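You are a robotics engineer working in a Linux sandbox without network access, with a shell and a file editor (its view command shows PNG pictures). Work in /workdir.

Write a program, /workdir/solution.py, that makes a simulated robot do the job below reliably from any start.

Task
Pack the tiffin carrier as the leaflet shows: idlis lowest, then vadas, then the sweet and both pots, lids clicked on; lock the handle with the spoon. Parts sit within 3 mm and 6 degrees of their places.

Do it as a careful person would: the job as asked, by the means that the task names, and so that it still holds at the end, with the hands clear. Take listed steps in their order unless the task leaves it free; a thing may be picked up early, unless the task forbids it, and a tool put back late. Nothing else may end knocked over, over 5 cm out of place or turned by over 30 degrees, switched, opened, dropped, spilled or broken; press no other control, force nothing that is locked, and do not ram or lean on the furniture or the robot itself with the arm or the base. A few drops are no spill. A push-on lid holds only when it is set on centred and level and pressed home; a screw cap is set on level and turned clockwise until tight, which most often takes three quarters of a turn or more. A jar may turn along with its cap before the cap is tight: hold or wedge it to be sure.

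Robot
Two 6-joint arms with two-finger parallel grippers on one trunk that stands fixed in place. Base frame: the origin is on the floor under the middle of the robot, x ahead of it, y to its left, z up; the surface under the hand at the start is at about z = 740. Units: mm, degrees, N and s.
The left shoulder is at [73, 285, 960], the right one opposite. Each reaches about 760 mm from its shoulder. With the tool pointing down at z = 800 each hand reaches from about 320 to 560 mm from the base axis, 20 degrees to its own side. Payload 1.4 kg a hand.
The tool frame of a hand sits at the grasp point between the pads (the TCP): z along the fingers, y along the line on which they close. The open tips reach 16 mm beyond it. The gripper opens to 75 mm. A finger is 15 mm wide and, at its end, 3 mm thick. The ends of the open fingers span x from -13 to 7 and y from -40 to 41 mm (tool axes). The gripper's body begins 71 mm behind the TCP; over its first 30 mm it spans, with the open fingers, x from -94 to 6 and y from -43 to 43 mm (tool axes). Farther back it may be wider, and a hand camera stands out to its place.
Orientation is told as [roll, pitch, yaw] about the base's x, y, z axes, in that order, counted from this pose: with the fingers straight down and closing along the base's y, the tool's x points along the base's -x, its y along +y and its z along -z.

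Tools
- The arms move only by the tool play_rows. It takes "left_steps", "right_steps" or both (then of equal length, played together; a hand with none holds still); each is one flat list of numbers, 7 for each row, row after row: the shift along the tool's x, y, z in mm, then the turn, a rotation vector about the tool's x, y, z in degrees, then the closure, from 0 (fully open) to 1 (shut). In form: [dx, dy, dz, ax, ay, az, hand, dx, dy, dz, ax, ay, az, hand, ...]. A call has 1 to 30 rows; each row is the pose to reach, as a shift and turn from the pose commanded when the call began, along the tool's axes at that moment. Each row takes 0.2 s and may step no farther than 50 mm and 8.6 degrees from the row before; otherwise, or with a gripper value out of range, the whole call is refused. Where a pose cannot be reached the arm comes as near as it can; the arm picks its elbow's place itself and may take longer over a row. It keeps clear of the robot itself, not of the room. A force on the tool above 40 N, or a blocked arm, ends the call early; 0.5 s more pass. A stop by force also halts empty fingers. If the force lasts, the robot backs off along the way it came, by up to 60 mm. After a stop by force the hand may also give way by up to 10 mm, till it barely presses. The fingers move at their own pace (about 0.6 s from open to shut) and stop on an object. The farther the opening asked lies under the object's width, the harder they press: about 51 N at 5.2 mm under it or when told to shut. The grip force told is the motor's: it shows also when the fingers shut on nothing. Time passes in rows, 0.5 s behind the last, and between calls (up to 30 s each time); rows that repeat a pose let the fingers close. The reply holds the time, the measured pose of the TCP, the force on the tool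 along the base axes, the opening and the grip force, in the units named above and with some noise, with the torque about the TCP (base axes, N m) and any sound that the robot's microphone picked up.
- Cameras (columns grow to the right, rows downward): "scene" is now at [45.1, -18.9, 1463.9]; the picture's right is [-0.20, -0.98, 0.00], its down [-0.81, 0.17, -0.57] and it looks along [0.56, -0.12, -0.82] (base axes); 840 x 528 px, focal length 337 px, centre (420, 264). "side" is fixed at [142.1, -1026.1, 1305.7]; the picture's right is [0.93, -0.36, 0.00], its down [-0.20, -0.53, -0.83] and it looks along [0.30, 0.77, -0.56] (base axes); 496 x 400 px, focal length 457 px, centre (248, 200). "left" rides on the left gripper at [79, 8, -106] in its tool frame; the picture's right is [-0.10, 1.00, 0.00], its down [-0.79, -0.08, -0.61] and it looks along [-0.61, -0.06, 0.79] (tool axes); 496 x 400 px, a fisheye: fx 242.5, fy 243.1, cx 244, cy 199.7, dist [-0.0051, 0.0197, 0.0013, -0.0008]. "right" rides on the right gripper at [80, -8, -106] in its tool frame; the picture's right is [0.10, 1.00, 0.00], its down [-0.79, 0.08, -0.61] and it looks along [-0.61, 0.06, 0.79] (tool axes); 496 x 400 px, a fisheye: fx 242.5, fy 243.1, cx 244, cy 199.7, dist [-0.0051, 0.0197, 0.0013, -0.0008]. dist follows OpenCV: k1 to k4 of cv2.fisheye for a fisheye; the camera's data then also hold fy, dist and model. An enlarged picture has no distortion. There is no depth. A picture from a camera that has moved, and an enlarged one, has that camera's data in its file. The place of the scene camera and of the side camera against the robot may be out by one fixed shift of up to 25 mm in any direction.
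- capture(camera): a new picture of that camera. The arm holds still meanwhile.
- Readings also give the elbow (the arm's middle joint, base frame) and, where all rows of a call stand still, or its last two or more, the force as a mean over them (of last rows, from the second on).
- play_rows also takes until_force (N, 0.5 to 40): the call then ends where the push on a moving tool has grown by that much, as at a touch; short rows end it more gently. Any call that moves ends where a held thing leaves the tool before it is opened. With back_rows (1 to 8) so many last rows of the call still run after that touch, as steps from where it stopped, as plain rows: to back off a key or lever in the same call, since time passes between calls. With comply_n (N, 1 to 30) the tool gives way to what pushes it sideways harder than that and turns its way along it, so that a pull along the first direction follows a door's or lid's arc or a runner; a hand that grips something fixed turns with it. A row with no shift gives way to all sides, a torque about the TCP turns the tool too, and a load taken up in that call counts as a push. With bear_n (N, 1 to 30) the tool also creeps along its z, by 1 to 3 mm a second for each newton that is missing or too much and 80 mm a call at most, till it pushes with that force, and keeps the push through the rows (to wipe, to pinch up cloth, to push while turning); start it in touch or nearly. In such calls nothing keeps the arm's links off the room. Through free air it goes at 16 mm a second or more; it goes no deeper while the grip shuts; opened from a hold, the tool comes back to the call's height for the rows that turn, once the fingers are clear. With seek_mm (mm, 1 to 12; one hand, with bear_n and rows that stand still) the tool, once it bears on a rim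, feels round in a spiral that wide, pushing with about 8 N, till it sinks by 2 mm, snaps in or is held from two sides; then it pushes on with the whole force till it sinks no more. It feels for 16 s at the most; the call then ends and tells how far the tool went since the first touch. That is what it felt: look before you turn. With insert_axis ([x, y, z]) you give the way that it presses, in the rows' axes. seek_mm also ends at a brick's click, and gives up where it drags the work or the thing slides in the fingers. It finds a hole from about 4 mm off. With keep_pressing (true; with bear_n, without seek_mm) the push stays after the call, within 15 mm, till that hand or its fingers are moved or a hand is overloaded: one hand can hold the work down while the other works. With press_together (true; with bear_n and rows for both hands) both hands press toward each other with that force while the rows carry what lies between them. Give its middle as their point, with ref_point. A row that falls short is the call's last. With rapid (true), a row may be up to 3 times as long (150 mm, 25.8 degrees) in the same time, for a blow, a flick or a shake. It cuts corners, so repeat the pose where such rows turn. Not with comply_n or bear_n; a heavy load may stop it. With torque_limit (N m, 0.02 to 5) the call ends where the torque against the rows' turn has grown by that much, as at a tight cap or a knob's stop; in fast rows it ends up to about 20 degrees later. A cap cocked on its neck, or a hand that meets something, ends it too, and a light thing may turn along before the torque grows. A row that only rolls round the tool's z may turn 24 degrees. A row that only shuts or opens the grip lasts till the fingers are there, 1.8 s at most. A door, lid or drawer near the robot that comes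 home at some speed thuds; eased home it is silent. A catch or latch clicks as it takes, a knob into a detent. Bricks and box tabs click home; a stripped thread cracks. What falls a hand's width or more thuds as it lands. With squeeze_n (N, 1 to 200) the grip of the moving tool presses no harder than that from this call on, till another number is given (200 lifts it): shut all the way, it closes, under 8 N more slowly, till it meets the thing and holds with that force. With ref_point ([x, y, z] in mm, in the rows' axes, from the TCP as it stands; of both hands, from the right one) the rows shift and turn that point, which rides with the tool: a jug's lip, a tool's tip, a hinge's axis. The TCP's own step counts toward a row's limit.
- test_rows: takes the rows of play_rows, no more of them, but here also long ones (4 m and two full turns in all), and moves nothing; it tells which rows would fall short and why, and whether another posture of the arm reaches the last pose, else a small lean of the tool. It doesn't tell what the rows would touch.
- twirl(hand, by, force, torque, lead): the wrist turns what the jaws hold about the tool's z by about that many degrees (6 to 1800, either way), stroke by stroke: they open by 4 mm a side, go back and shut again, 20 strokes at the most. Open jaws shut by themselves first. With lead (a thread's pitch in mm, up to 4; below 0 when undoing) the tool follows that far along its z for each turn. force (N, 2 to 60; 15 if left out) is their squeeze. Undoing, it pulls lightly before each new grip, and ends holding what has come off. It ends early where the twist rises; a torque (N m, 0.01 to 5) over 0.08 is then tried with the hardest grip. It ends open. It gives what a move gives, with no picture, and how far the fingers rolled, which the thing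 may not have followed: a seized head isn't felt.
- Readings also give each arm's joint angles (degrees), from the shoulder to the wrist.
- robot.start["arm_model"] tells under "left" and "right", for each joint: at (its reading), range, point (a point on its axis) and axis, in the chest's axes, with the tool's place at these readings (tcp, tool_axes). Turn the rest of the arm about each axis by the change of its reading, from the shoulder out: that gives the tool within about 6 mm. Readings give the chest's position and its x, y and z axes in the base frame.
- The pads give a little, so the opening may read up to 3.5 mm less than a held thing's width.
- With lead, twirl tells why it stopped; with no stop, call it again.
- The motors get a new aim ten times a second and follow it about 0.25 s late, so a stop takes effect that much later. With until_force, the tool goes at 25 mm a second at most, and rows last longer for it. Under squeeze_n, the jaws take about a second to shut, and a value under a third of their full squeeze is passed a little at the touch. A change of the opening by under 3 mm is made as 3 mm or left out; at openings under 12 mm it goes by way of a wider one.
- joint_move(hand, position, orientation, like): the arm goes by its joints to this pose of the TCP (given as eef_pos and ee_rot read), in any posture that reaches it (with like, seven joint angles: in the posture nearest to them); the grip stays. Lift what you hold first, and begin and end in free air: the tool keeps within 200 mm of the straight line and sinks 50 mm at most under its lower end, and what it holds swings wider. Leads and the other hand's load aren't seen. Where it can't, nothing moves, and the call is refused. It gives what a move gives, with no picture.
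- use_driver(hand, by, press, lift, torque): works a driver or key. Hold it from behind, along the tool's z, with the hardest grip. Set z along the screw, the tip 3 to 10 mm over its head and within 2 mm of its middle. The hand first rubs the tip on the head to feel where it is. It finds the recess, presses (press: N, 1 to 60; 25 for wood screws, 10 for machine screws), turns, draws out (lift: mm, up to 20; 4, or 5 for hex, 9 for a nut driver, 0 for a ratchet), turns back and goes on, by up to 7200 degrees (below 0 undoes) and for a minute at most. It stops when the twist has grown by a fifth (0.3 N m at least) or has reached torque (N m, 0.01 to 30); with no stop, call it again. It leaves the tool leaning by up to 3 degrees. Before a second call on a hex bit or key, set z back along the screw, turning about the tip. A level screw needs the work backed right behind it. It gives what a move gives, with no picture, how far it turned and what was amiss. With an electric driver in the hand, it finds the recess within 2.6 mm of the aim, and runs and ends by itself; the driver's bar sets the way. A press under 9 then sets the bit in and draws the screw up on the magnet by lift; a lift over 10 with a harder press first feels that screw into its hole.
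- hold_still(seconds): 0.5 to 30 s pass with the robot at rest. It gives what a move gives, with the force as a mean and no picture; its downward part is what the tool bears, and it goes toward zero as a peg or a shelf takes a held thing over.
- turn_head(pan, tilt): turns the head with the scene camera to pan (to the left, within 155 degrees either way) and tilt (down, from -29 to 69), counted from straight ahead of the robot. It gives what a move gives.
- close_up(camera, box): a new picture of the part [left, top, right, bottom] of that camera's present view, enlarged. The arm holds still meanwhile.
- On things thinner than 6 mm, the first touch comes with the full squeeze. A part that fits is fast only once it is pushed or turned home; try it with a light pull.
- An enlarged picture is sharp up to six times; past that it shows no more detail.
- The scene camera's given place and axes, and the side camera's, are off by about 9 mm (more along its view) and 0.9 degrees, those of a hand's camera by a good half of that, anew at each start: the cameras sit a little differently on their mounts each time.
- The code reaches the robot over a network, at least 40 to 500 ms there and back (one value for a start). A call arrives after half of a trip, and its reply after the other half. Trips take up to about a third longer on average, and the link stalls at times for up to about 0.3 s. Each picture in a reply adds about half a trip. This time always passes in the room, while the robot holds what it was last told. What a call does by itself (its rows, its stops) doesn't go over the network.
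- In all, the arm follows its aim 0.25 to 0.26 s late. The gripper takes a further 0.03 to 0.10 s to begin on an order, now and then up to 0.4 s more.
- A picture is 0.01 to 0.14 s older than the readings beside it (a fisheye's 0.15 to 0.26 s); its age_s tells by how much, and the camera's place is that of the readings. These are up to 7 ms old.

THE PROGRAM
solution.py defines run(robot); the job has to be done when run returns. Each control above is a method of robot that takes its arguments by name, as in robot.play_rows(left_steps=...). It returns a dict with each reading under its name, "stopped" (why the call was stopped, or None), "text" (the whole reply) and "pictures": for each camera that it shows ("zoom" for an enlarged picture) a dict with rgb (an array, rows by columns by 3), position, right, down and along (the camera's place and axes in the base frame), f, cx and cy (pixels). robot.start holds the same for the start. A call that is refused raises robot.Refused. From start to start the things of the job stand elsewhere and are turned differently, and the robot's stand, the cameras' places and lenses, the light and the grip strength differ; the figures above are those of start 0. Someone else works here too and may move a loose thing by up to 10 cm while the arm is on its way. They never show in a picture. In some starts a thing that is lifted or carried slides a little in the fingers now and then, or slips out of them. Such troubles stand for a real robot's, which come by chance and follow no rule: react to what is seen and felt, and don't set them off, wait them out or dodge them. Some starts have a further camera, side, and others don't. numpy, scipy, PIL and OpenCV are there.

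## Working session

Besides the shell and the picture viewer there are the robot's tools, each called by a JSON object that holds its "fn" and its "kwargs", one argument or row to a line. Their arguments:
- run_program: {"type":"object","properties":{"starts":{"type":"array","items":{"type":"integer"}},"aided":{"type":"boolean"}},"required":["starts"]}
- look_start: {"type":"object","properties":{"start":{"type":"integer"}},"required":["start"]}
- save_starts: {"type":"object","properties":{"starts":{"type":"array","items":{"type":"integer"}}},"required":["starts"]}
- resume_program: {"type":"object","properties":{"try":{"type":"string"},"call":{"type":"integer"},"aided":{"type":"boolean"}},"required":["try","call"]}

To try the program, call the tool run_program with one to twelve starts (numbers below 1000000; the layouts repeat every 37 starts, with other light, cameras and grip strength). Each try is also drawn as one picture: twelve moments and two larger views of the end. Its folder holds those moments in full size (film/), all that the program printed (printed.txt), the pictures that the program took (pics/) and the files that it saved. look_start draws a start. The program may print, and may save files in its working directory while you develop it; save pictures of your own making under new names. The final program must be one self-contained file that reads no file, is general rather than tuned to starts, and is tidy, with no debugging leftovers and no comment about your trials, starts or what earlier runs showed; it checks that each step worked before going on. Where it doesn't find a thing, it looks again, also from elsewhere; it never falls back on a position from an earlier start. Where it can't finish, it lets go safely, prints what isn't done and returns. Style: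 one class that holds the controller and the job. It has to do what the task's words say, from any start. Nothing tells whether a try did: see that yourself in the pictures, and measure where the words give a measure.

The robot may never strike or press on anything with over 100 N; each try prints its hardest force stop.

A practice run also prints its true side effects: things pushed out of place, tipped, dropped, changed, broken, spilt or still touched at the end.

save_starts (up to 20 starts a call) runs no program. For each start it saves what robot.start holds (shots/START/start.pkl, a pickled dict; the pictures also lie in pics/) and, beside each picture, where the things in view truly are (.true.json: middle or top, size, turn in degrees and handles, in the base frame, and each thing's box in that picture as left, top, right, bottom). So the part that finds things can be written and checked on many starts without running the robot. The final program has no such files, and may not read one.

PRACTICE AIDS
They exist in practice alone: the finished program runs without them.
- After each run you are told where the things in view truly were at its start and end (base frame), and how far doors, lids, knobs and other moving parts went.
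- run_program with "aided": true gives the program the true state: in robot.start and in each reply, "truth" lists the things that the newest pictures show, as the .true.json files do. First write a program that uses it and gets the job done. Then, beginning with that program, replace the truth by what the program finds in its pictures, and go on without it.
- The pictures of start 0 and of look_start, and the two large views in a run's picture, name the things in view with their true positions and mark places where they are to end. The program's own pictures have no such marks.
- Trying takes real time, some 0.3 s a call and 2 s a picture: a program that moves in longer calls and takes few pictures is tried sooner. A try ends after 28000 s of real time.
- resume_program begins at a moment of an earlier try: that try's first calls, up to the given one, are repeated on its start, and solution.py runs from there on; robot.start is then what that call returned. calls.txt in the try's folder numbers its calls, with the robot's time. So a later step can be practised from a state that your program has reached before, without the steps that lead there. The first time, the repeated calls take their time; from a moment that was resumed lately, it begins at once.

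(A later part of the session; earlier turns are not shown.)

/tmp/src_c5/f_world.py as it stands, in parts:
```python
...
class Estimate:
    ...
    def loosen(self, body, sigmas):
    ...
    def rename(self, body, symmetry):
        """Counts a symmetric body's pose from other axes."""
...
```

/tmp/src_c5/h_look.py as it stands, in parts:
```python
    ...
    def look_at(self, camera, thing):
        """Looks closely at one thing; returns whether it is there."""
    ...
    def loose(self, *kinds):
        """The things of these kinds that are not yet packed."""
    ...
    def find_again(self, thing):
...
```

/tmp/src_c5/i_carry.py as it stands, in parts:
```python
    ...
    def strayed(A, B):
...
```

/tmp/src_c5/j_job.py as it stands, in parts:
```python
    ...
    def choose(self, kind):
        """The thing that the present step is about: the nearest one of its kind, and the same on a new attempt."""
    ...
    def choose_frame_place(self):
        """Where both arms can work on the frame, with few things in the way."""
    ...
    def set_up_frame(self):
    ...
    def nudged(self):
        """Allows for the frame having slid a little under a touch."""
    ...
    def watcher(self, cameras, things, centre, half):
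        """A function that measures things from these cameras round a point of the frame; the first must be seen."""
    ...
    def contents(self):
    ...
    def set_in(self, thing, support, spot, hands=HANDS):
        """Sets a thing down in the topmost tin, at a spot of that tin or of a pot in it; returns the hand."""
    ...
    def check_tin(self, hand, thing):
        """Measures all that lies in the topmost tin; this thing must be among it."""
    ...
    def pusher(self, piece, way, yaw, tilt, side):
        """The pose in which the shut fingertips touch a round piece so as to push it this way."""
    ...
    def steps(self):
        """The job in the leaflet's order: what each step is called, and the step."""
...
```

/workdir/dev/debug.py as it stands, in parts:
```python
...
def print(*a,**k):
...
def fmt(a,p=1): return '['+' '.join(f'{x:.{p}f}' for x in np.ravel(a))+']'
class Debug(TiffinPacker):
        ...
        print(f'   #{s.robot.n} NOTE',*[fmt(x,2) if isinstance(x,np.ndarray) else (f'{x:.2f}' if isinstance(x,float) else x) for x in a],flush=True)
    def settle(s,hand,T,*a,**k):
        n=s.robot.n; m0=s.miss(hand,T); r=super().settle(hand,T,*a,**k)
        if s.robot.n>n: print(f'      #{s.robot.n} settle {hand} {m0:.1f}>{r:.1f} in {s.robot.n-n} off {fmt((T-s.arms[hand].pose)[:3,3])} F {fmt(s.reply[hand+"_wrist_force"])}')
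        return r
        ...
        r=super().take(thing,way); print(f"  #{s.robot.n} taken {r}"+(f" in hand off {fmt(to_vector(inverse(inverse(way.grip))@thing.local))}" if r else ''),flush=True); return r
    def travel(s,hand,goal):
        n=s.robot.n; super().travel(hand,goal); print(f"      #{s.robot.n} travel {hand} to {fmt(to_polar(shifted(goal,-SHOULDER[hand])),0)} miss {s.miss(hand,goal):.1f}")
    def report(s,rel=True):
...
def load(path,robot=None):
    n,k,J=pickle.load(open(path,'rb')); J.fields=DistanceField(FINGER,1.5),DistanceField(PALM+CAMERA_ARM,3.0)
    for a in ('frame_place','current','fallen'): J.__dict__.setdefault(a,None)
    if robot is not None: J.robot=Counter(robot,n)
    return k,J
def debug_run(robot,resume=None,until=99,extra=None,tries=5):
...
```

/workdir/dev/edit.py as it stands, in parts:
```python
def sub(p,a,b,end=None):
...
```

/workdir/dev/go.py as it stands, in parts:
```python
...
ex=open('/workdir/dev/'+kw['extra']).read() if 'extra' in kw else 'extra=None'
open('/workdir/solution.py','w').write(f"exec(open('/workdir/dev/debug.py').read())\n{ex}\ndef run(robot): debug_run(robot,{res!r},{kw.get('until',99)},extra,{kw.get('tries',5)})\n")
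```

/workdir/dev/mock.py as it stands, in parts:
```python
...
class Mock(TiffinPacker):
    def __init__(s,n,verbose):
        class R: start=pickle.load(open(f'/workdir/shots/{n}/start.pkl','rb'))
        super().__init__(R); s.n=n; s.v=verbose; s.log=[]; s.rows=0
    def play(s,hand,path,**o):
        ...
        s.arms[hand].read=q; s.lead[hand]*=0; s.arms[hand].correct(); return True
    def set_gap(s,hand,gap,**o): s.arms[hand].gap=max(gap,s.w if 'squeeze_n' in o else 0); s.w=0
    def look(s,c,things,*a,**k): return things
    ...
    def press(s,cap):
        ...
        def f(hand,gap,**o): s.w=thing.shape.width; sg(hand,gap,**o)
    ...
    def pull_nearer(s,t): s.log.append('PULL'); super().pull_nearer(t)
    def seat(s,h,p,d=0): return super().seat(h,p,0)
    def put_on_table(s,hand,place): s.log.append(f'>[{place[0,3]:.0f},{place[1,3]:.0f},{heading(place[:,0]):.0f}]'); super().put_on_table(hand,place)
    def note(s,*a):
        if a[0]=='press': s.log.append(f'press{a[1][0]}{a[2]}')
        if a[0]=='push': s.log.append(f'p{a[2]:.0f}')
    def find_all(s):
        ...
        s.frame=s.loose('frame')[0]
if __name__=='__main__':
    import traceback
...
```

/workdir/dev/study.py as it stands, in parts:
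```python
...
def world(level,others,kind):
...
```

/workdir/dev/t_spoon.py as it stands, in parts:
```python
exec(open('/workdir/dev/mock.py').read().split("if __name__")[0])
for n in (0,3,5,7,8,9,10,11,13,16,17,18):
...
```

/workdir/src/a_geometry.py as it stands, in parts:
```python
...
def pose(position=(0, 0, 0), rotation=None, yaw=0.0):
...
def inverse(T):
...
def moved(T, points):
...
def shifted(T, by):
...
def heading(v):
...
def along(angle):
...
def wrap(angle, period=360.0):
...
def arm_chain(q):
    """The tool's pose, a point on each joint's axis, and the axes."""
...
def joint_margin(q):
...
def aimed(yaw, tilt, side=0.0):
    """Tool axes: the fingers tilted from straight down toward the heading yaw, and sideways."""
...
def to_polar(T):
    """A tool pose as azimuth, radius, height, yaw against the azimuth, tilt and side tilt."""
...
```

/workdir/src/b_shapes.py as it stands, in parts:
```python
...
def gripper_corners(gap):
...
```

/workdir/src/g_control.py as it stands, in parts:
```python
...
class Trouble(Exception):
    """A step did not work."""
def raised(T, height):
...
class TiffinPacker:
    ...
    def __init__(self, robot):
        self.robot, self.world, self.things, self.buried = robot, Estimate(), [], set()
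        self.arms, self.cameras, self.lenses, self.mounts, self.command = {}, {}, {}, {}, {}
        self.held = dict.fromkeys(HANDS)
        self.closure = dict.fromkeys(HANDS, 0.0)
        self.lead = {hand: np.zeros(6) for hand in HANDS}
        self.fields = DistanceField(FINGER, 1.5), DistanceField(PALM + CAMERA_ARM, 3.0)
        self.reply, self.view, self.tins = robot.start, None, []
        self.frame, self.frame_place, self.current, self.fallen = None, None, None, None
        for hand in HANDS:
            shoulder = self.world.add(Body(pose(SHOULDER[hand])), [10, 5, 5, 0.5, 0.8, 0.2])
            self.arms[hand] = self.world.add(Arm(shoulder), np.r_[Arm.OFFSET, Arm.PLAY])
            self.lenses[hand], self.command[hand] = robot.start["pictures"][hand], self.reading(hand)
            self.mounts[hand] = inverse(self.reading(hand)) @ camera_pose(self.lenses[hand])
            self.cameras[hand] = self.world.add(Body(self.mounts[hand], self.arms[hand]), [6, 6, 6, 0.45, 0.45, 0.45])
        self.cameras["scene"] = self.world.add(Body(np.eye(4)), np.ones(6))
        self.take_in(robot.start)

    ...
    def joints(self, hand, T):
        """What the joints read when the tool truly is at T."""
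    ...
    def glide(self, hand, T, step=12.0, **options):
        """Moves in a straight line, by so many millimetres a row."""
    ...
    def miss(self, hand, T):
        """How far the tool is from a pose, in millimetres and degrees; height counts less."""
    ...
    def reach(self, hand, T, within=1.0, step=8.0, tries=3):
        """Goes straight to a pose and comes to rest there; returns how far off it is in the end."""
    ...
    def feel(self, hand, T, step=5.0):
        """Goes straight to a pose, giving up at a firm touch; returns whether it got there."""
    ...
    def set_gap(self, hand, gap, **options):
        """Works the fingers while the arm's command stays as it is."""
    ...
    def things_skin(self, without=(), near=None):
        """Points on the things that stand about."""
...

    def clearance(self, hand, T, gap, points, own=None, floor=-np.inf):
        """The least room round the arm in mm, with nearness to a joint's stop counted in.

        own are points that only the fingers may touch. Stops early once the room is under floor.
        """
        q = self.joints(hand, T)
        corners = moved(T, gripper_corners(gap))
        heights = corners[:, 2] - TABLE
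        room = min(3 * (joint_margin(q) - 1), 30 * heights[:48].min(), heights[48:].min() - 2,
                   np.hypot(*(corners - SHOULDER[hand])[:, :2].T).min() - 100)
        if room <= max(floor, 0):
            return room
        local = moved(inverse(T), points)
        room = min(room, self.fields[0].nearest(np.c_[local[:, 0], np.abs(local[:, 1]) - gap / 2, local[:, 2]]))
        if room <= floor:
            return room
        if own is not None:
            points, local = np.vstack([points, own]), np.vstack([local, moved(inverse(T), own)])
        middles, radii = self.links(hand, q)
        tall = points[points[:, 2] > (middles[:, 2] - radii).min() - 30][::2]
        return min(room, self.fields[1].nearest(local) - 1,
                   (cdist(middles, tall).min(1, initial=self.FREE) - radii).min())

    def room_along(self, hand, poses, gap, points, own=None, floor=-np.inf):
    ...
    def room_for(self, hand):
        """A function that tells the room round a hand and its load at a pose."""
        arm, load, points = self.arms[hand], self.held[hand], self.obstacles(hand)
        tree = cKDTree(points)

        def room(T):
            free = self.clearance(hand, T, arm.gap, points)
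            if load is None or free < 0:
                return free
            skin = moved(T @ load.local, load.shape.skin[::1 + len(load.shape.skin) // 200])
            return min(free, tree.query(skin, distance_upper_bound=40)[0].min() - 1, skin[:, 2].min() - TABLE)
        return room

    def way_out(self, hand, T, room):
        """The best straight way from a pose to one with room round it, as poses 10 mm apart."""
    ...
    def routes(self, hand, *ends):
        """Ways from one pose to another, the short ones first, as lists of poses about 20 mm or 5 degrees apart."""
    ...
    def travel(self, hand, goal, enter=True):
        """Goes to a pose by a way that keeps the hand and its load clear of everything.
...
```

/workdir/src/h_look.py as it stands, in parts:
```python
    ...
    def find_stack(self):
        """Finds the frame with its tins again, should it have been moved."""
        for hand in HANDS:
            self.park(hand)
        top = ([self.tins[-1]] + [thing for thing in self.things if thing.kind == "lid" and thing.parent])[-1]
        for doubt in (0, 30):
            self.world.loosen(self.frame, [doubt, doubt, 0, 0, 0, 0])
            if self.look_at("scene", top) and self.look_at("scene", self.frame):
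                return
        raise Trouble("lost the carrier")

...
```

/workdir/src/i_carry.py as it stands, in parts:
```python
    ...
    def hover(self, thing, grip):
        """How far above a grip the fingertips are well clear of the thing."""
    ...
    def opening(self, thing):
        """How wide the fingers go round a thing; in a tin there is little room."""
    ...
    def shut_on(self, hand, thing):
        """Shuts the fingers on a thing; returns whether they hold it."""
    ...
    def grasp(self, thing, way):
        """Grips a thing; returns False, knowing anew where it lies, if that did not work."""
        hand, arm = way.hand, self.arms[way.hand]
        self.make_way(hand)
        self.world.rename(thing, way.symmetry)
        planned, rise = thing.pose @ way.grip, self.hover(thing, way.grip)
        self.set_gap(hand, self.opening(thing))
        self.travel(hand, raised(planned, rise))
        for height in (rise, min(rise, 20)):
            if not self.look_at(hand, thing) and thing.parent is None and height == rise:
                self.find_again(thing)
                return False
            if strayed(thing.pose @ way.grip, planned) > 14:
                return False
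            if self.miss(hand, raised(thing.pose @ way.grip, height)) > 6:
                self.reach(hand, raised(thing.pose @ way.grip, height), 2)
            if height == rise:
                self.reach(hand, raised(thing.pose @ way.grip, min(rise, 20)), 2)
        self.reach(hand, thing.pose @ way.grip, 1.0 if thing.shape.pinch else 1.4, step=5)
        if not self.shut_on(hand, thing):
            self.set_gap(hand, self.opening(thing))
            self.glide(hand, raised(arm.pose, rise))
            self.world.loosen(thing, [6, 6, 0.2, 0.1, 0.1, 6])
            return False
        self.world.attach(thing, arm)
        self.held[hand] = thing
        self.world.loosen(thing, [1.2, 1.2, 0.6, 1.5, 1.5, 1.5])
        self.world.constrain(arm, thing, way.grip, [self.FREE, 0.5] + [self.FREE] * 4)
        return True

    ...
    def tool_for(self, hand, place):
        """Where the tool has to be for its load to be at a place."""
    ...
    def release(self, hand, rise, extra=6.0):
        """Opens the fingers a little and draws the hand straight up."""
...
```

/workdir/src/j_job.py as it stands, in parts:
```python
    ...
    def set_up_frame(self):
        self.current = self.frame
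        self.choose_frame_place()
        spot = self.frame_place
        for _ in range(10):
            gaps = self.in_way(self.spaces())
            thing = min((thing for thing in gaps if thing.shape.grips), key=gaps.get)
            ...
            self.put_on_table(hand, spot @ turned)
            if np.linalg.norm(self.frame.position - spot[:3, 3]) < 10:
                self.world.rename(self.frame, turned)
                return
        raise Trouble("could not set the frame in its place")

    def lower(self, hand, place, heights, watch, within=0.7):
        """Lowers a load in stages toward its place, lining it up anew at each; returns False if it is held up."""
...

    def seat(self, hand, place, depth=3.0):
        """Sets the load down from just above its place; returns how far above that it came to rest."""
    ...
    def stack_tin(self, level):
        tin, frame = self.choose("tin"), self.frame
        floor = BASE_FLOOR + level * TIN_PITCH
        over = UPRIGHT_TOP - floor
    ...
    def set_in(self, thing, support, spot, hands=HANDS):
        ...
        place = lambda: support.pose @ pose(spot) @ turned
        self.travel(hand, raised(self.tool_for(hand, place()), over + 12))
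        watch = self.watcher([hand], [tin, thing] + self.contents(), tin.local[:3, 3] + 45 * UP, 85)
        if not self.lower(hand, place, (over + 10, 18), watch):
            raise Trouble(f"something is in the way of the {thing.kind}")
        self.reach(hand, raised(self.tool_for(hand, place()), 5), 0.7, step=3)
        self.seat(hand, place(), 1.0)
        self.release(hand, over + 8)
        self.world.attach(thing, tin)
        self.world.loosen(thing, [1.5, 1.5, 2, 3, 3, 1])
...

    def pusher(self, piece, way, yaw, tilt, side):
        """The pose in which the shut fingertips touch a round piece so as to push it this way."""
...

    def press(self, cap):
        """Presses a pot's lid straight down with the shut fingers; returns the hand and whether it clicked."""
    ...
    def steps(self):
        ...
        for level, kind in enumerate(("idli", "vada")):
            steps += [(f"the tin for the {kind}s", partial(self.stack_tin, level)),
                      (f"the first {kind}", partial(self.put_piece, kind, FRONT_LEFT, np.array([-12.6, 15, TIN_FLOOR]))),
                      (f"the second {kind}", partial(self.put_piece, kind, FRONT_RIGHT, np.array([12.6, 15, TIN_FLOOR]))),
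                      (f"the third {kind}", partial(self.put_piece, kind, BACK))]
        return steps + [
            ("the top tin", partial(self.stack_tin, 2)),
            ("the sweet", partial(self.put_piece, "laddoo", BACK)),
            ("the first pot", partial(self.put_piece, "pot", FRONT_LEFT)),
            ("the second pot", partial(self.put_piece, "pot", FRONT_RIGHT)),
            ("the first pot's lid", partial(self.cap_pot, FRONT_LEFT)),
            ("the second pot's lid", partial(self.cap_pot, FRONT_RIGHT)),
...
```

```bash
cd /workdir; cat dev/edit.py dev/core.py dev/t_direct2.py; cat > /tmp/e1.py <<'EOF'
exec(open('/workdir/dev/edit.py').read())
sub('i', '''        planned, rise = thing.pose @ way.grip, self.hover(thing, way.grip)
''', '''        planned, rise = thing.pose @ way.grip, self.hover(thing, way.grip)
        goal = lambda height: raised(thing.pose @ way.grip, height)
        self.set_gap(hand, self.opening(thing))
        self.travel(hand, goal(rise))
        if not self.look_at(hand, thing) and thing.parent is None:
            self.find_again(thing)
            return False
        if strayed(goal(0), planned) > 14:
            return False
        self.reach(hand, goal(rise), within=6)
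        self.reach(hand, goal(20), within=2)
        self.look_at(hand, thing)
        self.reach(hand, goal(20), within=4)
        self.reach(hand, goal(0), 1.0 if thing.shape.pinch else 1.4, step=5)
''', end='''        if not self.shut_on(hand, thing):''')
EOF
python /tmp/e1.py; sed -n '/def grasp/,/def take/p' src/i_carry.py
```

```text
def sub(p,a,b,end=None):
    p='/workdir/src/'+[f for f in __import__('os').listdir('/workdir/src') if f.startswith(p)][0]; s=open(p).read()
    assert s.count(a)==1,(p,a,s.count(a))
    if end is None: s=s.replace(a,b)
    else:
        i=s.index(a); j=s.index(end,i+1) if end else len(s); s=s[:i]+b+s[j:]
    open(p,'w').write(s)
import os; os.environ["OPENBLAS_NUM_THREADS"]="1"
import pickle, json, glob, time, sys
_src=''.join(open(f).read() for f in sorted(glob.glob('/workdir/src/*.py'))); _f=f'/tmp/all_{hash(_src)%1000 if 0 else 0}.py'; open(_f,'w').write(_src); exec(compile(_src,_f,'exec'))
np.set_printoptions(precision=2,suppress=True,linewidth=200)
from PIL import Image, ImageDraw
def grid(ims,out='/tmp/m.png',cols=4,scale=1.,labels=None):
    ims=[Image.fromarray(np.clip(i,0,255).astype(np.uint8)) for i in ims]
    if scale!=1: ims=[i.resize((int(i.width*scale),int(i.height*scale)),Image.LANCZOS) for i in ims]
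    w=max(i.width for i in ims); h=max(i.height for i in ims); rows=(len(ims)+cols-1)//cols
    M=Image.new('RGB',(w*min(cols,len(ims)),h*rows))
    for k,i in enumerate(ims):
        if labels is not None: ImageDraw.Draw(i).text((3,3),str(labels[k]),fill=(255,255,0))
        M.paste(i,((k%cols)*w,(k//cols)*h))
    M.save(out)
def draw(im,fit,ok=True):
    for u,s in zip(fit.line.pixels,fit.support):
        x,y=int(u[0]),int(u[1]); im[y,x]=im[y-1,x]=((0,255,0) if ok else (255,255,0)) if s>.4 else (255,0,255)
KIND={'tiffin frame':'frame','tiffin tin':'tin','idli':'idli','vada':'vada','chutney pot':'pot','laddoo sweet':'laddoo','tiffin lid':'lid','carrying handle':'handle','tiffin spoon':'spoon'}
def survey_data():
    out={}
    for d in glob.glob('/workdir/runs/013_start*')+glob.glob('/workdir/runs/009_start*'):
        L=pickle.load(open(d+'/log.pkl','rb')); P=[e for e in L if e['kind']=='pic' and e['h']=='scene']
        out[int(d.split('start')[1])]=([e['pic'] for e in P],P[0]['truth'] or L[0]['r']['truth'])
    return dict(sorted(out.items()))
exec(open('/workdir/dev/t_direct.py').read().split('def table')[0])
def best_at(pts,fl,spot,gap,tilts,sidemax):
    best=(-99,0,0,0)
    near=pts[np.linalg.norm(pts[:,:2]-spot[:2],axis=1)<200]
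    for yaw in range(60,131,10):
        for tilt in tilts:
            for side in range(-sidemax,sidemax+1,4):
                T=grip(spot+[0,0,fl+11],(1.5,12.5),yaw,tilt,side); a,b=room(T,gap,near); best=max(best,(min(a,b-1),yaw,tilt,side))
    return best
for others in ([],[FRONT_LEFT]):
  for tilts,sm in (((10,15,20),12),((25,30,35,40),12),((25,30,35,40),4)):
    pts,fl=obstacles(0,others,'idli'); print('others',len(others),'tilts',tilts,'side',sm)
    for y in (20,15,10,5,0,-5,-10,-15):
        print('%4d'%y,' '.join('%4.1f(%3d %2d %3d)'%best_at(pts,fl,np.array([x,y,2.5]),51,tilts,sm) if not others or np.hypot(x+26,y+15)>48 else ' '*16 for x in (8,12,15,18,21)),flush=True)
    def grasp(self, thing, way):
        """Grips a thing; returns False, knowing anew where it lies, if that did not work."""
        hand, arm = way.hand, self.arms[way.hand]
        self.make_way(hand)
        self.world.rename(thing, way.symmetry)
        planned, rise = thing.pose @ way.grip, self.hover(thing, way.grip)
        goal = lambda height: raised(thing.pose @ way.grip, height)
        self.set_gap(hand, self.opening(thing))
        self.travel(hand, goal(rise))
        if not self.look_at(hand, thing) and thing.parent is None:
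            self.find_again(thing)
            return False
        if strayed(goal(0), planned) > 14:
            return False
        self.reach(hand, goal(rise), within=6)
        self.reach(hand, goal(20), within=2)
        self.look_at(hand, thing)
        self.reach(hand, goal(20), within=4)
        self.reach(hand, goal(0), 1.0 if thing.shape.pinch else 1.4, step=5)
        if not self.shut_on(hand, thing):
            self.set_gap(hand, self.opening(thing))
            self.glide(hand, raised(arm.pose, rise))
            self.world.loosen(thing, [6, 6, 0.2, 0.1, 0.1, 6])
            return False
        self.world.attach(thing, arm)
        self.held[hand] = thing
        self.world.loosen(thing, [1.2, 1.2, 0.6, 1.5, 1.5, 1.5])
        self.world.constrain(arm, thing, way.grip, [self.FREE, 0.5] + [self.FREE] * 4)
        return True

    def take(self, thing, way):
```

```bash
cd /workdir; cat > /tmp/e2.py <<'EOF'
exec(open('/workdir/dev/edit.py').read())
sub('j', '''    def pusher(self, piece, way, yaw, tilt, side):''', '''    def fork(self, cake, way, R, lift):
        """The pose in which both fingertips touch a cake, and by how many degrees the way lies within their V."""
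        tips, across, rings = FORK @ R.T, np.cross(UP, way), cake.shape.bodies[0][0][::40]
        rise = lift - tips[..., 2].min()
        radii = np.interp(tips[..., 2] + rise, rings[:, 2], rings[:, 0], right=0)
        offsets = np.arange(-16, 16.1, 0.25)
        chords = radii ** 2 - (tips @ across - offsets[:, None, None]) ** 2
        ahead = np.where(chords > 0, tips @ way + np.sqrt(np.abs(chords)), -self.FREE).max(2)
        i = 2 + np.abs(ahead[2:-2, 0] - ahead[2:-2, 1]).argmin()
        slopes = np.arctan(ahead[i + 2] - ahead[i - 2]) / DEG
        T = pose(cake.position - ahead[i].max() * way - offsets[i] * across + rise * UP, R)
        return T, min(slopes.max(), -slopes.min())

    def plan_push(self, cake, aim):
        """The stroke that brings a cake nearest to its aim with room for the hand: way, length, tool axes and height."""
        points, best = self.things_skin([cake], cake.position), (1.0, None)
        for off in (0, 12, -12, 25, -25, 40, -40, 55, -55):
            way, length = along(heading(aim) + off), np.linalg.norm(aim) * np.cos(off * DEG)
            cost = 0.08 * abs(off)
            for yaw, tilt, side, lift in product((0, 8, -8, 16, -16, 24, -24), (42, 46, 38), (0, 6, -6, 12, -12), (10, 13)):
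                R = aimed(heading(-way) + yaw, tilt, side)
                if cost > 8 - best[0] or joint_margin(self.joints("left", pose(cake.position, R))) < 2:
                    continue
                T, within = self.fork(cake, way, R, lift)
                bonus = 0.25 * min(within - 10, 0) - cost
                if within > 3:
                    stroke = [shifted(T, way * length), shifted(T, -3 * way), raised(T, 25), raised(T, 55)]
                    room = self.room_along("left", stroke, FORK_GAP, points, floor=best[0] - bonus)
                    best = max(best, (min(room, 8) + bonus, (way, length, R, lift)), key=lambda option: option[0])
        self.note("push", aim, best[0], *([heading(best[1][0]) - heading(aim), to_polar(pose(cake.position, best[1][2]))[4:],
                                          heading(-best[1][2][:, 0]) - heading(-best[1][0])] if best[1] else []))
        return best[1]

    def push(self, cake, spot):
        """Slides a cake toward a spot of its tin with the two left fingertips; returns False if there is no room.

        What the last push was off by is allowed for.
        """
        hand, arm, tin = "left", self.arms["left"], self.tins[-1]
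        aim = lambda: (moved(tin.pose, spot) - cake.position) * [1, 1, 0]
        plan = self.plan_push(cake, aim())
        if plan is None:
            return False
        way, _, R, lift = plan
        touch = lambda: shifted(self.fork(cake, way, R, lift)[0], -tin.pose[:3, :3] @ self.push_error)
        start = lambda height: raised(shifted(touch(), -3.5 * way), height)
        watch = self.watcher([hand], [tin, cake], tin.local[:3, 3] + 40 * UP, 85)
        self.set_gap(hand, FORK_GAP, squeeze_n=200)
        self.approach(hand, partial(start, 50), watch)
        for height in (50, 18):
            if not self.feel(hand, start(height)):
                raise Trouble(f"something is in the way of the fingers beside the {cake.kind}")
            watch()
        self.reach(hand, start(18), 1.5)
        self.reach(hand, start(0), 0.8, step=3)
        first, stroke = touch(), aim() if abs(wrap(heading(aim()) - heading(way))) < 10 else way * (aim() @ way)
        end = command = shifted(first, stroke - 0.3 * way)
        for _ in range(4):
            self.glide(hand, command, step=1.5)
            short = (end[:3, 3] - arm.position) * [1, 1, 0.5]
            if np.linalg.norm(short[:2]) < 0.5 or short @ way < -0.2:
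                break
            command = shifted(command, 0.8 * np.clip(short, -2, 2))
        went = (arm.position - first[:3, 3]) * [1, 1, 0]
        self.note("pushed", went - stroke, self.reply["left_wrist_force"])
        self.play(hand, [raised(shifted(end, -back * way), height) for back, height in (
            (2, 0), (4, 1), (5, 4), (5, 9), (5, 16), (5, 26), (5, 38), (5, 50))])
        self.world.rename(cake, pose(inverse(cake.pose)[:3, :3] @ went))
        self.world.loosen(cake, np.array([1, 1, 0, 0, 0, 0]) * (1.5 + 0.05 * np.linalg.norm(went)))
        self.nudged()
        expected = cake.local[:3, 3].copy()
        self.check_tin(hand, cake)
        self.note("push error", cake.local[:3, 3] - expected, self.push_error)
        self.push_error = np.clip(self.push_error + 0.7 * (cake.local[:3, 3] - expected), -3, 3) * [1, 1, 0]
        return True

    def push_in(self, kind, spot, start):
        """Beside the front spots the fingers have no room round a cake: it is set down at start and pushed on."""
        cake, tin = self.choose(kind), self.tins[-1]
        off = lambda spot: np.linalg.norm((cake.local[:3, 3] - spot)[:2])
        before = spot + [-np.sign(spot[0]), 7, 0]
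        self.check_tin("left" if cake.parent is tin else self.set_in(cake, tin, start, ["left"]), cake)
        for attempt in range(7):
            self.note(kind, "off", cake.local[:3, 3] - spot)
            if off(spot) < 1.3 + 0.15 * attempt:
                return
            if not self.push(cake, before if off(spot) > 12 else spot):
                if off(spot) < 2.6:
                    return
                self.check_tin(self.set_in(cake, tin, start, ["left"]), cake)
        if off(spot) > 2.8:
            raise Trouble(f"the {kind} is not at its place")

    def put_in(self, kind, spot, hands=HANDS):
        """Sets a piece at its spot of the topmost tin, and anew as long as it lies off that."""
        piece, tin, allowance = self.choose(kind), self.tins[-1], np.zeros(3)
        for attempt in range(5):
            placed = attempt or piece.parent is not tin
            self.check_tin(self.set_in(piece, tin, spot - allowance, hands) if placed else hands[0], piece)
            off = (piece.local[:3, 3] - spot) * [1, 1, 0]
            self.note(kind, "off", off)
            if np.linalg.norm(off) < 1.7 + 0.25 * attempt:
                return
            allowance = np.clip(allowance + 0.5 * off * bool(placed), -2, 2)
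        raise Trouble(f"the {kind} is not at its place")

''', end='    def press(self, cap):')
sub('j', '''            steps += [(f"the tin for the {kind}s", partial(self.stack_tin, level)),''', '''            steps += [(f"the tin for the {kind}s", partial(self.stack_tin, level)),
                      (f"the first {kind}", partial(self.push_in, kind, FRONT_LEFT, np.array([-13, 12, TIN_FLOOR]))),
                      (f"the second {kind}", partial(self.push_in, kind, FRONT_RIGHT, np.array([14.5, 15.5, TIN_FLOOR]))),
                      (f"the third {kind}", partial(self.put_in, kind, BACK, ["left"]))]
        return steps + [
            ("the top tin", partial(self.stack_tin, 2)),
            ("the sweet", partial(self.put_in, "laddoo", BACK)),
            ("the first pot", partial(self.put_in, "pot", FRONT_LEFT)),
            ("the second pot", partial(self.put_in, "pot", FRONT_RIGHT)),
''', end='''            ("the first pot's lid"''')
sub('j', '''    def lower(self, hand, place, heights, watch, within=0.7):''', '''    def approach(self, hand, goal, watch):
        """Travels toward a pose, and looks before it would enter a tight place."""
        self.travel(hand, goal(), enter=False)
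        if self.miss(hand, goal()) > 18:
            watch()

    def lower(self, hand, place, heights, watch, within=0.7):''')
sub('j', '''        self.travel(hand, raised(self.tool_for(hand, place()), over + 12))
        watch = self.watcher([hand], [tin, thing] + self.contents(), tin.local[:3, 3] + 45 * UP, 85)
''', '''        watch = self.watcher([hand], [tin, thing] + self.contents(), tin.local[:3, 3] + 45 * UP, 85)
        self.approach(hand, lambda: raised(self.tool_for(hand, place()), over + 10), watch)
''')
sub('j', '''        self.seat(hand, place(), 1.0)
        self.release(hand, over + 8)
''', '''        self.seat(hand, place(), 3.5)
        self.release(hand, over + 8, 4.5)
''')
sub('j', 'def seat(self, hand, place, depth=3.0):', 'def seat(self, hand, place, depth=5.0):')
sub('j', '''        self.current = self.frame
        self.choose_frame_place()''', '''        self.choose_frame_place()''')
sub('j', '''            if np.linalg.norm(self.frame.position - spot[:3, 3]) < 10:
                self.world.rename(self.frame, turned)
                return
        raise Trouble("could not set the frame in its place")
''', '''            if self.frame_is_set_up():
                return
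        raise Trouble("could not set the frame in its place")

    def frame_is_set_up(self):
        """Counts the empty frame's axes like those of its place; returns whether it stands there."""
        if self.frame.pose[:3, 0] @ self.frame_place[:3, 0] < 0:
            self.world.rename(self.frame, pose(yaw=180))
        return strayed(self.frame.pose, self.frame_place) < 10
''')
sub('j', '''        tin, frame = self.choose("tin"), self.frame
        floor =''', '''        if not self.tins and not self.frame_is_set_up():
            self.set_up_frame()
        tin, frame = self.choose("tin"), self.frame
        floor =''')
sub('g', '''        self.frame, self.frame_place, self.current, self.fallen = None, None, None, None
''', '''        self.frame, self.frame_place, self.current, self.fallen = None, None, None, None
        self.push_error = np.zeros(3)
''')
sub('h', 'for doubt in (0, 30):', 'for doubt in (0, 35):')
EOF
python /tmp/e2.py
python - <<'EOF'
s=open('/workdir/dev/debug.py').read()
a=s.index("    def settle(s,hand,T"); b=s.index("    def set_gap(s")
s=s[:a]+'''    def reach(s,hand,T,*a,**k):
        n=s.robot.n; m0=s.miss(hand,T); r=super().reach(hand,T,*a,**k)
        if s.robot.n>n: print(f'      #{s.robot.n} reach {hand} {m0:.1f}>{r:.1f} in {s.robot.n-n} off {fmt((T-s.arms[hand].pose)[:3,3])} lead {fmt(s.lead[hand])} F {fmt(s.reply[hand+"_wrist_force"])}')
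        return r
'''+s[b:]
s=s.replace("def travel(s,hand,goal):\n        n=s.robot.n; super().travel(hand,goal);","def travel(s,hand,goal,**k):\n        n=s.robot.n; super().travel(hand,goal,**k);")
s=s.replace("J.__dict__.setdefault(a,None)\n","J.__dict__.setdefault(a,None)\n    J.__dict__.setdefault('push_error',np.zeros(3))\n")
open('/workdir/dev/debug.py','w').write(s)
s=open('/workdir/dev/mock.py').read()
s=s.replace("s.log.append(f'p{a[2]:.0f}')","s.log.append(f'p{a[2]:.1f}'+(f'<{a[3]:.0f},{a[4][0]:.0f},{a[4][1]:.0f},{wrap(a[5]):.0f}>' if len(a)>3 else ''))")
s=s.replace("def seat(s,h,p,d=0)","def seat(s,h,p,d=0)")
s=s.replace("super().__init__(R); s.n=n;","super().__init__(R); s.n=n; s.reply=dict(s.reply);")
open('/workdir/dev/mock.py','w').write(s)
EOF
(timeout 550 python dev/mock.py 0 > /tmp/m0.txt 2>&1 & timeout 550 python dev/mock.py 9 > /tmp/m9.txt 2>&1; wait); cat /tmp/m0.txt /tmp/m9.txt
```

```text
0 0s rows 0 TROUBLE no clear way for the left arm @park/travel
9 0s rows 0 TROUBLE no clear way for the left arm @park/travel
```

```bash
cd /workdir; cat > /tmp/t.py <<'EOF'
import sys; sys.argv=['x']
exec(open('/workdir/dev/mock.py').read().split("if __name__")[0])
J=Mock(0,True); J.w=0
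hand='left'; arm=J.arms[hand]
goal=arm.parent.pose @ arm_chain(J.PARKED[hand] + arm.offsets)[0]
room=J.room_for(hand)
print(room(arm.pose),room(goal), arm.read, J.joints(hand,goal))
out,into=J.way_out(hand,arm.pose,room),J.way_out(hand,goal,room)
print(len(out),len(into))
for p in J.routes(hand,out[-1],into[-1]):
    print(np.array([room(T) for T in p]).round(0)); 
EOF
python /tmp/t.py
```

```text
-7.924650357038715 7.838273275668584 [-49.23  27.42  70.65  81.64  -0.12 -49.03] [ 70. -10. 105.  70.   0.  -0.]
3 2
[-8. -6. -5. -3. -2.  0.  2.  3.  5.  6.  8. 10. 11. 13. 14. 15. 17. 18. 19. 20. 21. 21. 17. 12.  7.  3. -1.]
[ -7.  -7.  -8.  -9. -11. -15. -14. -13. -12. -11.  -9.  -8.  -7.  -5.  -4.  -2.  -1.   1.   3.   4.   6.   8.  10.   7.   4.   2.   1.  -1.  -1.  -2.  -1.]
[-12. -15. -19. -24. -30. -36. -43. -42. -41. -40. -39. -37. -36. -35. -33. -32. -30. -28. -27. -25. -23. -21. -20. -18. -16. -14. -12. -10.  -9.  -7.  -5.  -4.  -1.  -1.]
[-15. -22. -29. -36. -44. -53. -62. -71. -81. -81. -80. -78. -77. -76. -75. -73. -71. -70. -68. -66. -64. -62. -61. -59. -57. -55. -53. -51. -49. -47. -45. -43. -41. -39. -26. -13.  -1.  -1.  -1.]
[-4.  1.  4.  6.  7.  7.  7.  7.  7.  8.  8.  9.  9. 10. 10. 11. 12. 12. 13. 14. 15. 13. 10.  7.  4.  2.  1. -1. -1. -2. -1.]
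[-4.  1.  4.  6.  7.  7.  7.  7.  7.  8.  8.  9.  9. 10. 10. 11. 12. 12. 13. 14. 15. 13. 10.  7.  4.  2.  1. -1. -1. -2. -1.]
[-4.  1.  4.  6.  7.  7.  7.  7.  7.  7.  8.  8.  9.  9. 10. 10. 11. 12. 12. 13. 14. 15. 13. 10.  7.  4.  2.  1. -1. -1. -2. -1.]
[-4.  1.  4.  6.  7.  7.  7.  7.  7.  8.  8.  9.  9. 10. 10. 11. 12. 12. 13. 14. 15. 13. 10.  7.  4.  2.  1. -1. -1. -2. -1.]
[-4.  1.  4.  6.  7.  7.  7.  7.  7.  8.  8.  9.  9. 10. 10. 11. 12. 12. 13. 14. 15. 13. 10.  7.  4.  2.  1. -1. -1. -2. -1.]
[-4.  1.  4.  6.  7.  7.  7.  7.  7.  7.  8.  8.  9.  9. 10. 10. 11. 12. 12. 13. 14. 15. 13. 10.  7.  4.  2.  1. -1. -1. -2. -1.]
[ -7.  -6.  -6.  -7.  -9. -12. -12. -11. -10.  -9.  -8.  -6.  -5.  -4.  -2.  -1.   1.   2.   4.   6.   7.   9.  10.   7.   4.   2.   1.  -1.  -1.  -2.  -1.]
[ -7.  -6.  -6.  -7.  -9. -12. -12. -11. -10.  -9.  -8.  -6.  -5.  -4.  -2.  -1.   1.   2.   4.   6.   7.   9.  10.   7.   4.   2.   1.  -1.  -1.  -2.  -1.]
[ -7.  -6.  -6.  -7.  -9. -12. -12. -12. -11. -10.  -9.  -8.  -6.  -5.  -4.  -2.  -1.   1.   2.   4.   6.   7.   9.  10.   7.   4.   2.   1.  -1.  -1.  -2.  -1.]
[-13. -17. -23. -29. -36. -43. -51. -50. -49. -48. -47. -46. -44. -43. -41. -40. -38. -37. -35. -33. -31. -29. -28. -26. -24. -22. -20. -18. -16. -15. -13. -11.  -1.  -1.  -1.]
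[-13. -17. -23. -29. -36. -43. -51. -50. -49. -48. -47. -46. -44. -43. -41. -40. -38. -37. -35. -33. -31. -29. -28. -26. -24. -22. -20. -18. -16. -15. -13. -11.  -1.  -1.  -1.]
[-13. -17. -23. -29. -36. -43. -51. -51. -50. -49. -48. -47. -46. -44. -43. -41. -40. -38. -37. -35. -33. -31. -29. -28. -26. -24. -22. -20. -18. -16. -15. -13. -11.  -1.  -1.  -1.]
```

```bash
cd /workdir; python - <<'EOF'
import pickle,numpy as np
s=pickle.load(open('shots/0/start.pkl','rb'))
for j in s['arm_model']['left']['joints'] if 'joints' in s['arm_model']['left'] else s['arm_model']['left'].items(): print(j)
for n in range(20):
    try: s=pickle.load(open(f'shots/{n}/start.pkl','rb')); print(n,s['left_joint angles'],s['right_joint angles'])
    except Exception as e: pass
EOF
diff /tmp/src_c5/a_geometry.py src/a_geometry.py; grep -h STOPPED runs/02[01]*/log.txt | cut -c1-200 | sed 's/#[0-9]*//' | sort | uniq -c | sort -rn | head
```

```text
('at', [49.22, 27.42, 0.0, 70.67, 81.66, 89.87, 49.03])
('range', [[-148.0, 173.0], [-88.0, 118.0], [0.0, 0.0], [2.0, 175.0], [-88.0, 88.0], [2.0, 178.0], [-118.0, 118.0]])
('point', [[60.0, 300.0, -40.9], [73.0, 284.8, 0.0], [73.0, 284.8, 0.0], [152.5, 192.8, 234.3], [316.4, 2.7, 259.2], [342.4, -27.4, 185.4], [316.7, 2.3, 149.9]])
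('axis', [[0.0, 0.0, -1.0], [0.7572, 0.6532, 0.0], [0.0, 0.0, 0.0], [0.7572, 0.6532, 0.0], [0.7572, 0.6532, 0.0], [0.6532, -0.7572, 0.0043], [-0.0011, 0.0047, 1.0]])
('slides', [False, False, False, False, False, False, False])
('tcp', [272.8, 1.8, 18.9])
('tool_axes', [[-1.0, 0.0034, -0.0011], [0.0034, 1.0, -0.0047], [0.0011, -0.0047, -1.0]])
0 [49.2, 27.4, 0.0, 70.7, 81.7, 89.9, 49.0] [0.8, 8.1, 0.0, 96.5, 75.2, 89.7, 0.8]
1 [32.1, 17.5, 0.0, 85.0, 77.7, 89.8, 31.8] [14.6, 11.3, 0.0, 92.7, 75.3, 89.7, 14.7]
2 [48.2, 25.5, 0.0, 73.7, 80.7, 90.2, 48.0] [-0.2, 6.0, 0.0, 98.9, 75.2, 89.8, -0.5]
3 [-19.9, 6.1, 0.0, 99.2, 74.2, 90.5, -19.8] [-46.7, 3.3, 0.0, 92.7, 83.6, 90.6, -46.7]
4 [50.0, 29.0, 0.0, 68.4, 82.5, 89.7, 49.7] [-51.9, 1.5, 0.0, 103.6, 74.2, 90.8, -51.7]
5 [44.3, 17.3, 0.0, 85.0, 77.5, 90.2, 44.0] [8.7, 3.4, 0.0, 101.8, 75.6, 89.6, 8.6]
6 [42.6, 13.9, 0.0, 89.5, 76.5, 89.6, 42.4] [11.7, 8.3, 0.0, 84.6, 87.3, 89.8, 11.7]
7 [49.5, 28.1, 0.0, 69.9, 82.0, 89.7, 49.3] [7.5, 1.8, 0.0, 103.3, 74.8, 89.6, 7.5]
8 [48.0, 25.0, 0.0, 74.3, 79.9, 89.8, 47.9] [-46.5, 3.3, 0.0, 101.9, 74.2, 90.6, -46.3]
9 [-35.3, 4.7, 0.0, 95.6, 78.9, 90.6, -35.0] [-31.1, 4.3, 0.0, 101.2, 73.9, 90.9, -30.9]
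10 [44.5, 17.8, 0.0, 84.3, 77.5, 89.5, 44.3] [15.0, 11.9, 0.0, 92.0, 76.0, 89.7, 15.1]
11 [-21.2, 5.9, 0.0, 99.1, 74.7, 90.9, -21.1] [0.1, 9.9, 0.0, 86.5, 83.7, 89.7, 0.2]
12 [-25.4, 5.3, 0.0, 100.3, 74.1, 90.7, -25.3] [-41.3, 4.2, 0.0, 100.9, 74.4, 90.4, -41.2]
13 [10.0, 14.5, 0.0, 89.1, 76.5, 89.8, 10.1] [31.5, 16.7, 0.0, 86.5, 77.0, 89.8, 31.4]
14 [40.3, 9.9, 0.0, 82.2, 87.5, 89.6, 40.1] [25.5, 6.6, 0.0, 93.3, 80.0, 89.7, 25.7]
15 [43.3, 15.2, 0.0, 87.7, 76.9, 90.3, 43.1] [-39.1, 3.8, 0.0, 101.7, 74.0, 90.7, -39.0]
16 [30.4, 14.5, 0.0, 88.8, 76.8, 89.7, 30.3] [-35.4, 5.2, 0.0, 90.2, 84.0, 90.8, -35.0]
17 [-24.6, 5.3, 0.0, 100.1, 74.3, 90.8, -24.4] [-41.9, 4.1, 0.0, 90.5, 84.7, 90.6, -41.6]
18 [25.4, 7.0, 0.0, 87.7, 85.5, 89.8, 25.5] [-30.7, 4.7, 0.0, 94.0, 80.8, 90.8, -30.6]
19 [48.9, 26.7, 0.0, 71.8, 81.3, 90.1, 48.7] [5.3, -0.8, 0.0, 105.9, 74.9, 89.8, 5.4]
97,98c97,100
< JOINT_LOW = np.array([-140.0, -88.0, FOREARM_BEND + 4, -88.0, -88.0, -118.0])
< JOINT_HIGH = np.array([140.0, 118.0, 175.0, 88.0, 88.0, 118.0])
---
> JOINT_LOW = np.array([-140.0, -88.0, FOREARM_BEND + 7, -80.0, -88.0, -118.0])
> JOINT_HIGH = np.array([140.0, 118.0, 175.0, 80.0, 88.0, 118.0])
> LEAD_LIMIT = np.array([3, 3, 7, 2, 2, 2])
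> SHAKE = np.outer([1, -0.8, 0.6, -0.45, 0.3, -0.15, 0], [0.4, 1.2, -0.8, 0.5, -0.5, 0.5])
```

```bash
cd /workdir; cat > /tmp/e3.py <<'EOF'
exec(open('/workdir/dev/edit.py').read())
sub('g', '''    def clearance(self, hand, T, gap, points, own=None, floor=-np.inf):
        """The least room round the arm in mm, with nearness to a joint's stop counted in.

        own are points that only the fingers may touch. Stops early once the room is under floor.
        """
        q = self.joints(hand, T)
        corners = moved(T, gripper_corners(gap))
        heights = corners[:, 2] - TABLE
        room = min(3 * (joint_margin(q) - 1), 30 * heights[:48].min(), heights[48:].min() - 2,
                   np.hypot(*(corners - SHOULDER[hand])[:, :2].T).min() - 100)
''', '''    def clearance(self, hand, T, gap, points, own=None, floor=-np.inf, slack=None):
        """The least room round the arm in mm, with nearness to a joint's stop and to the trunk counted in.

        own are points that only the fingers may touch. Stops early once the room is under floor.
        With slack, stops and trunk count only where they are reached, give or take that.
        """
        q = self.joints(hand, T)
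        corners = moved(T, gripper_corners(gap))
        heights = corners[:, 2] - TABLE
        leeway = min(3 * (joint_margin(q) - 1), np.hypot(*(corners - SHOULDER[hand])[:, :2].T).min() - 100)
        room = min(leeway if slack is None else 10 * (leeway + slack), 30 * heights[:48].min(), heights[48:].min() - 2)
''')
sub('g', '''        tree = cKDTree(points)

        def room(T):
            free = self.clearance(hand, T, arm.gap, points)
''', '''        tree, slack = cKDTree(points), 4 + max(0, -3 * (joint_margin(arm.read) - 1))

        def room(T):
            free = self.clearance(hand, T, arm.gap, points, slack=slack)
''')
EOF
python /tmp/e3.py
(timeout 550 python dev/mock.py 0 > /tmp/m0.txt 2>&1 & timeout 550 python dev/mock.py 9 > /tmp/m9.txt 2>&1; wait); cat /tmp/m0.txt /tmp/m9.txt
```

```text
0 58s rows 797 LIMIT-1 laddoo:r26/0(34,36) >[380,-260,10] frame:r15/0(36,39) >[400,-130,-130] tin:r32/0(29,13) idli:l28/8(15,6) p6.3<12,42,12,0> p5.9<25,38,12,8> p1.0 PULL TROUBLE the idli is out of reach @set_in/fetch/move_aside/pull_nearer/pull_nearer
9 71s rows 817 frame:r54/0(39,39) >[400,20,-117] tin:l52/0(9,16) >[620,-40,60] tin:r32/0(36,13) idli:l28/8(14,6) p6.7<12,46,12,0> p5.9<25,38,12,8> p1.0 PULL TROUBLE the idli is out of reach @set_in/fetch/move_aside/pull_nearer/pull_nearer
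```

```bash
cd /workdir; cat > dev/t_push.py <<'EOF'
import sys; sys.argv=['x']
exec(open('/workdir/dev/mock.py').read().split("if __name__")[0])
J=Mock(0,True); J.w=0
for nm,st in J.steps()[:4]: J.current=None; st()
pickle.dump([(t.kind,t.pose) for t in J.things],open('/tmp/st.pkl','wb'))
tin=J.tins[-1]; cake=J.loose('idli')[0]; other=J.loose('idli')[1]
print('frame',J.frame.position,heading(J.frame.pose[:,1]),heading(J.frame.position-SHOULDER['left']))
def best_at(spot,deg,tilts=(30,34,38,42,46,50),sides=(0,6,-6,12,-12,18,-18),inner=3):
    J.world.put(cake,pose(spot),np.ones(6),tin); pts=J.things_skin([cake],cake.position); way=tin.pose[:3,:3]@along(deg+180); best=(-9,0,0,0,0)
    for yaw,tilt,side,lift in product((0,8,-8,16,-16,24,-24),tilts,sides,(10,13)):
        R=aimed(heading(-way)+yaw,tilt,side)
        if J.room_along('left',[pose(cake.position-22*way+15*UP,R)],FORK_GAP,pts,floor=best[0]-6)<best[0]-6: continue
        T,w=J.fork(cake,way,R,lift)
        if w>inner:
            r=J.room_along('left',[T,raised(T,25),raised(T,55)],FORK_GAP,pts,floor=best[0])
            best=max(best,(r,yaw,tilt,side,lift))
    return best
if __name__=='__main__':
  for spot in ((-26,-15),(-25,-8),(-20,0),(-13,12)):
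    print(spot,' '.join('%d:%.1f(%d %d %d %d)'%((d,)+best_at(np.r_[spot,2.5],d)) for d in range(40,131,10)),flush=True)
EOF
python dev/t_push.py
```

```text
frame [ 400.69 -127.85  739.99] -39.65124400519118 -51.46995730818374
(-26, -15) 40:4.2(8 42 18 10) 50:4.7(0 42 18 13) 60:6.6(8 30 12 13) 70:7.3(8 30 12 13) 80:7.1(0 30 12 13) 90:7.1(-8 30 12 13) 100:5.6(-8 30 12 13) 110:2.0(-8 50 12 13) 120:0.9(-16 50 12 13) 130:-2.8(16 50 -12 13)
(-25, -8) 40:4.9(8 46 18 10) 50:6.1(0 46 18 13) 60:4.9(8 30 12 13) 70:6.9(8 30 12 13) 80:7.5(8 30 12 13) 90:7.2(0 34 12 13) 100:6.8(-8 30 12 13) 110:5.0(-16 46 12 13) 120:-0.2(-8 30 12 13) 130:-2.7(16 50 -18 13)
(-20, 0) 40:1.5(0 42 18 13) 50:2.0(8 42 12 13) 60:6.9(8 30 12 13) 70:9.7(8 30 12 13) 80:10.0(0 30 12 13) 90:10.5(-8 30 12 13) 100:8.5(-8 34 12 13) 110:3.0(-16 46 12 13) 120:0.5(-16 46 6 13) 130:-5.2(16 50 -18 13)
(-13, 12) 40:3.0(8 30 6 10) 50:4.5(0 30 6 10) 60:6.7(8 42 12 10) 70:7.0(0 42 12 10) 80:7.5(-8 42 12 13) 90:7.8(-8 42 12 13) 100:7.7(-16 46 12 13) 110:5.7(-16 46 6 13) 120:1.9(-16 50 0 13) 130:-1.0(-16 50 0 13)
```

```bash
cd /workdir; cat > /tmp/e4.py <<'EOF'
exec(open('/workdir/dev/edit.py').read())
sub('j', 'product((0, 8, -8, 16, -16, 24, -24), (42, 46, 38), (0, 6, -6, 12, -12), (10, 13))', 'product((0, 8, -8, 16, -16), (30, 36, 42, 47), (0, 6, -6, 12, -12, 17, -17), (10, 13))')
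sub('j', 'before = spot + [-np.sign(spot[0]), 7, 0]', 'before = spot + [-1.6 * np.sign(spot[0]), 7, 0]')
EOF
python /tmp/e4.py
(timeout 550 python dev/mock.py 0 3 > /tmp/m0.txt 2>&1 & timeout 550 python dev/mock.py 9 5 > /tmp/m9.txt 2>&1; wait); cat /tmp/m0.txt /tmp/m9.txt
```

```text
0 65s rows 798 LIMIT-1 laddoo:r26/0(34,36) >[380,-260,10] frame:r15/0(36,39) >[400,-130,-130] tin:r32/0(29,13) idli:l28/8(15,6) p6.2<12,42,12,0> p6.0<25,36,12,8> p1.0 PULL TROUBLE the idli is out of reach @set_in/fetch/move_aside/pull_nearer/pull_nearer
3 63s rows 887 LIMIT-4 cap:r18/0(26,27) >[280,-200,-10] laddoo:r26/0(39,32) >[500,-40,30] frame:r15/0(35,39) >[400,-130,-130] tin:r22/0(39,14) idli:l28/8(16,6) p6.2<12,42,12,0> p6.0<25,36,12,8> p1.0 PULL TROUBLE the idli is out of reach @set_in/fetch/move_aside/pull_nearer/pull_nearer
9 78s rows 817 frame:r54/0(39,39) >[400,20,-117] tin:l52/0(9,16) >[620,-40,60] tin:r32/0(36,13) idli:l28/8(14,6) p6.3<12,42,12,0> p6.0<25,36,12,8> p1.0 PULL TROUBLE the idli is out of reach @set_in/fetch/move_aside/pull_nearer/pull_nearer
5 12s rows 338 tin:r12/0(39,39) >[480,-260,0] frame:r30/0(39,39) >[410,-80,-125] tin:r22/0(39,14) TROUBLE the tin is not seated @confirm_seat
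```

```bash
cd /workdir; cat > /tmp/e4.py <<'EOF'
exec(open('/workdir/dev/edit.py').read())
sub('j', 'cost = 0.08 * abs(off)', 'cost = 0.25 * abs(off)')
sub('j', 'points, best = self.things_skin([cake], cake.position), (1.0, None)', 'points, best = self.things_skin([cake], cake.position), (-20.0, None)')
sub('j', '''                    room = self.room_along("left", stroke, FORK_GAP, points, floor=best[0] - bonus)
                    best = max(best, (min(room, 8) + bonus, (way, length, R, lift)), key=lambda option: option[0])
''', '''                    room = self.room_along("left", stroke, FORK_GAP, points, floor=max(best[0] - bonus, 1.5))
                    if room > max(best[0] - bonus, 1.5):
                        best = min(room, 8) + bonus, (way, length, R, lift)
''')
EOF
python /tmp/e4.py
cat > /tmp/t.py <<'EOF'
import sys; sys.argv=['x']
exec(open('/workdir/dev/mock.py').read().split("if __name__")[0])
class M(Mock):
    def note(s,*a): print(a)
    def play(s,hand,path,**o):
        r=super().play(hand,path,**o); print('  play',len(path),o,s.arms[hand].position,(path[-1][:3,3]-s.arms[hand].position).round(1),s.arms[hand].read); return r
J=M(5,True); J.w=0
for nm,st in J.steps()[:4]: J.current=None; st()
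EOF
python /tmp/t.py 2>&1 | tail -22
```

```text
  play 4 {'shake': True} [ 465.3  -206.88  782.46] [-0.  0.  0.] [ 13.24  34.17 107.92  16.46  -0.82   3.  ]
  play 6 {} [ 465.3  -206.88  812.46] [-0.  0.  0.] [ 13.24  30.4  105.93  22.22  -0.82   3.  ]
  play 23 {} [357.13 -59.29 988.05] [-0.1 -0.1  0.3] [ 37.62  14.39  86.48  59.83  10.21 -25.38]
  play 1 {'shake': True} [357.04 -59.35 986.37] [-0.  0.  0.] [ 37.62  14.36  86.9   59.45  10.2  -25.37]
  play 3 {'until_force': 7} [357.04 -59.35 973.37] [-0.  0. -0.] [ 37.62  14.3   89.92  56.48  10.2  -25.37]
  play 6 {'until_force': 7} [357.04 -59.35 946.37] [0. 0. 0.] [ 37.63  14.66  95.61  50.43  10.2  -25.36]
  play 31 {'until_force': 7} [357.04 -59.35 796.37] [-0. -0.  0.] [ 37.66  27.19 115.3   18.22  10.19 -25.34]
  play 7 {} [357.04 -59.35 786.37] [0. 0. 0.] [ 37.66  28.61 115.93  16.17  10.19 -25.33]
('seat', array([-0., -0., -0.]))
  play 9 {} [357.04 -59.35 836.37] [-0.  0. -0.] [ 37.65  22.2  111.92  26.58  10.19 -25.34]
  play 14 {} [389.93 -84.87 908.23] [-0.  0.  0.] [33.16 30.44 81.3  60.76  0.24  0.93]
('tin', 'off', array([-0.03,  0.02, -0.1 ,  0.  , -0.  , -0.  ]))
Traceback (most recent call last):
  File "/tmp/t.py", line 8, in <module>
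    for nm,st in J.steps()[:4]: J.current=None; st()
                                                ~~^^
  File "/tmp/all_0.py", line 1781, in stack_tin
    self.confirm_seat(tin, self.inspect(hand, tin, [frame]), floor)
    ~~~~~~~~~~~~~~~~~^^^^^^^^^^^^^^^^^^^^^^^^^^^^^^^^^^^^^^^^^^^^^^
  File "/tmp/all_0.py", line 1750, in confirm_seat
    raise Trouble(f"the {thing.kind} is not seated")
Trouble: the tin is not seated
```

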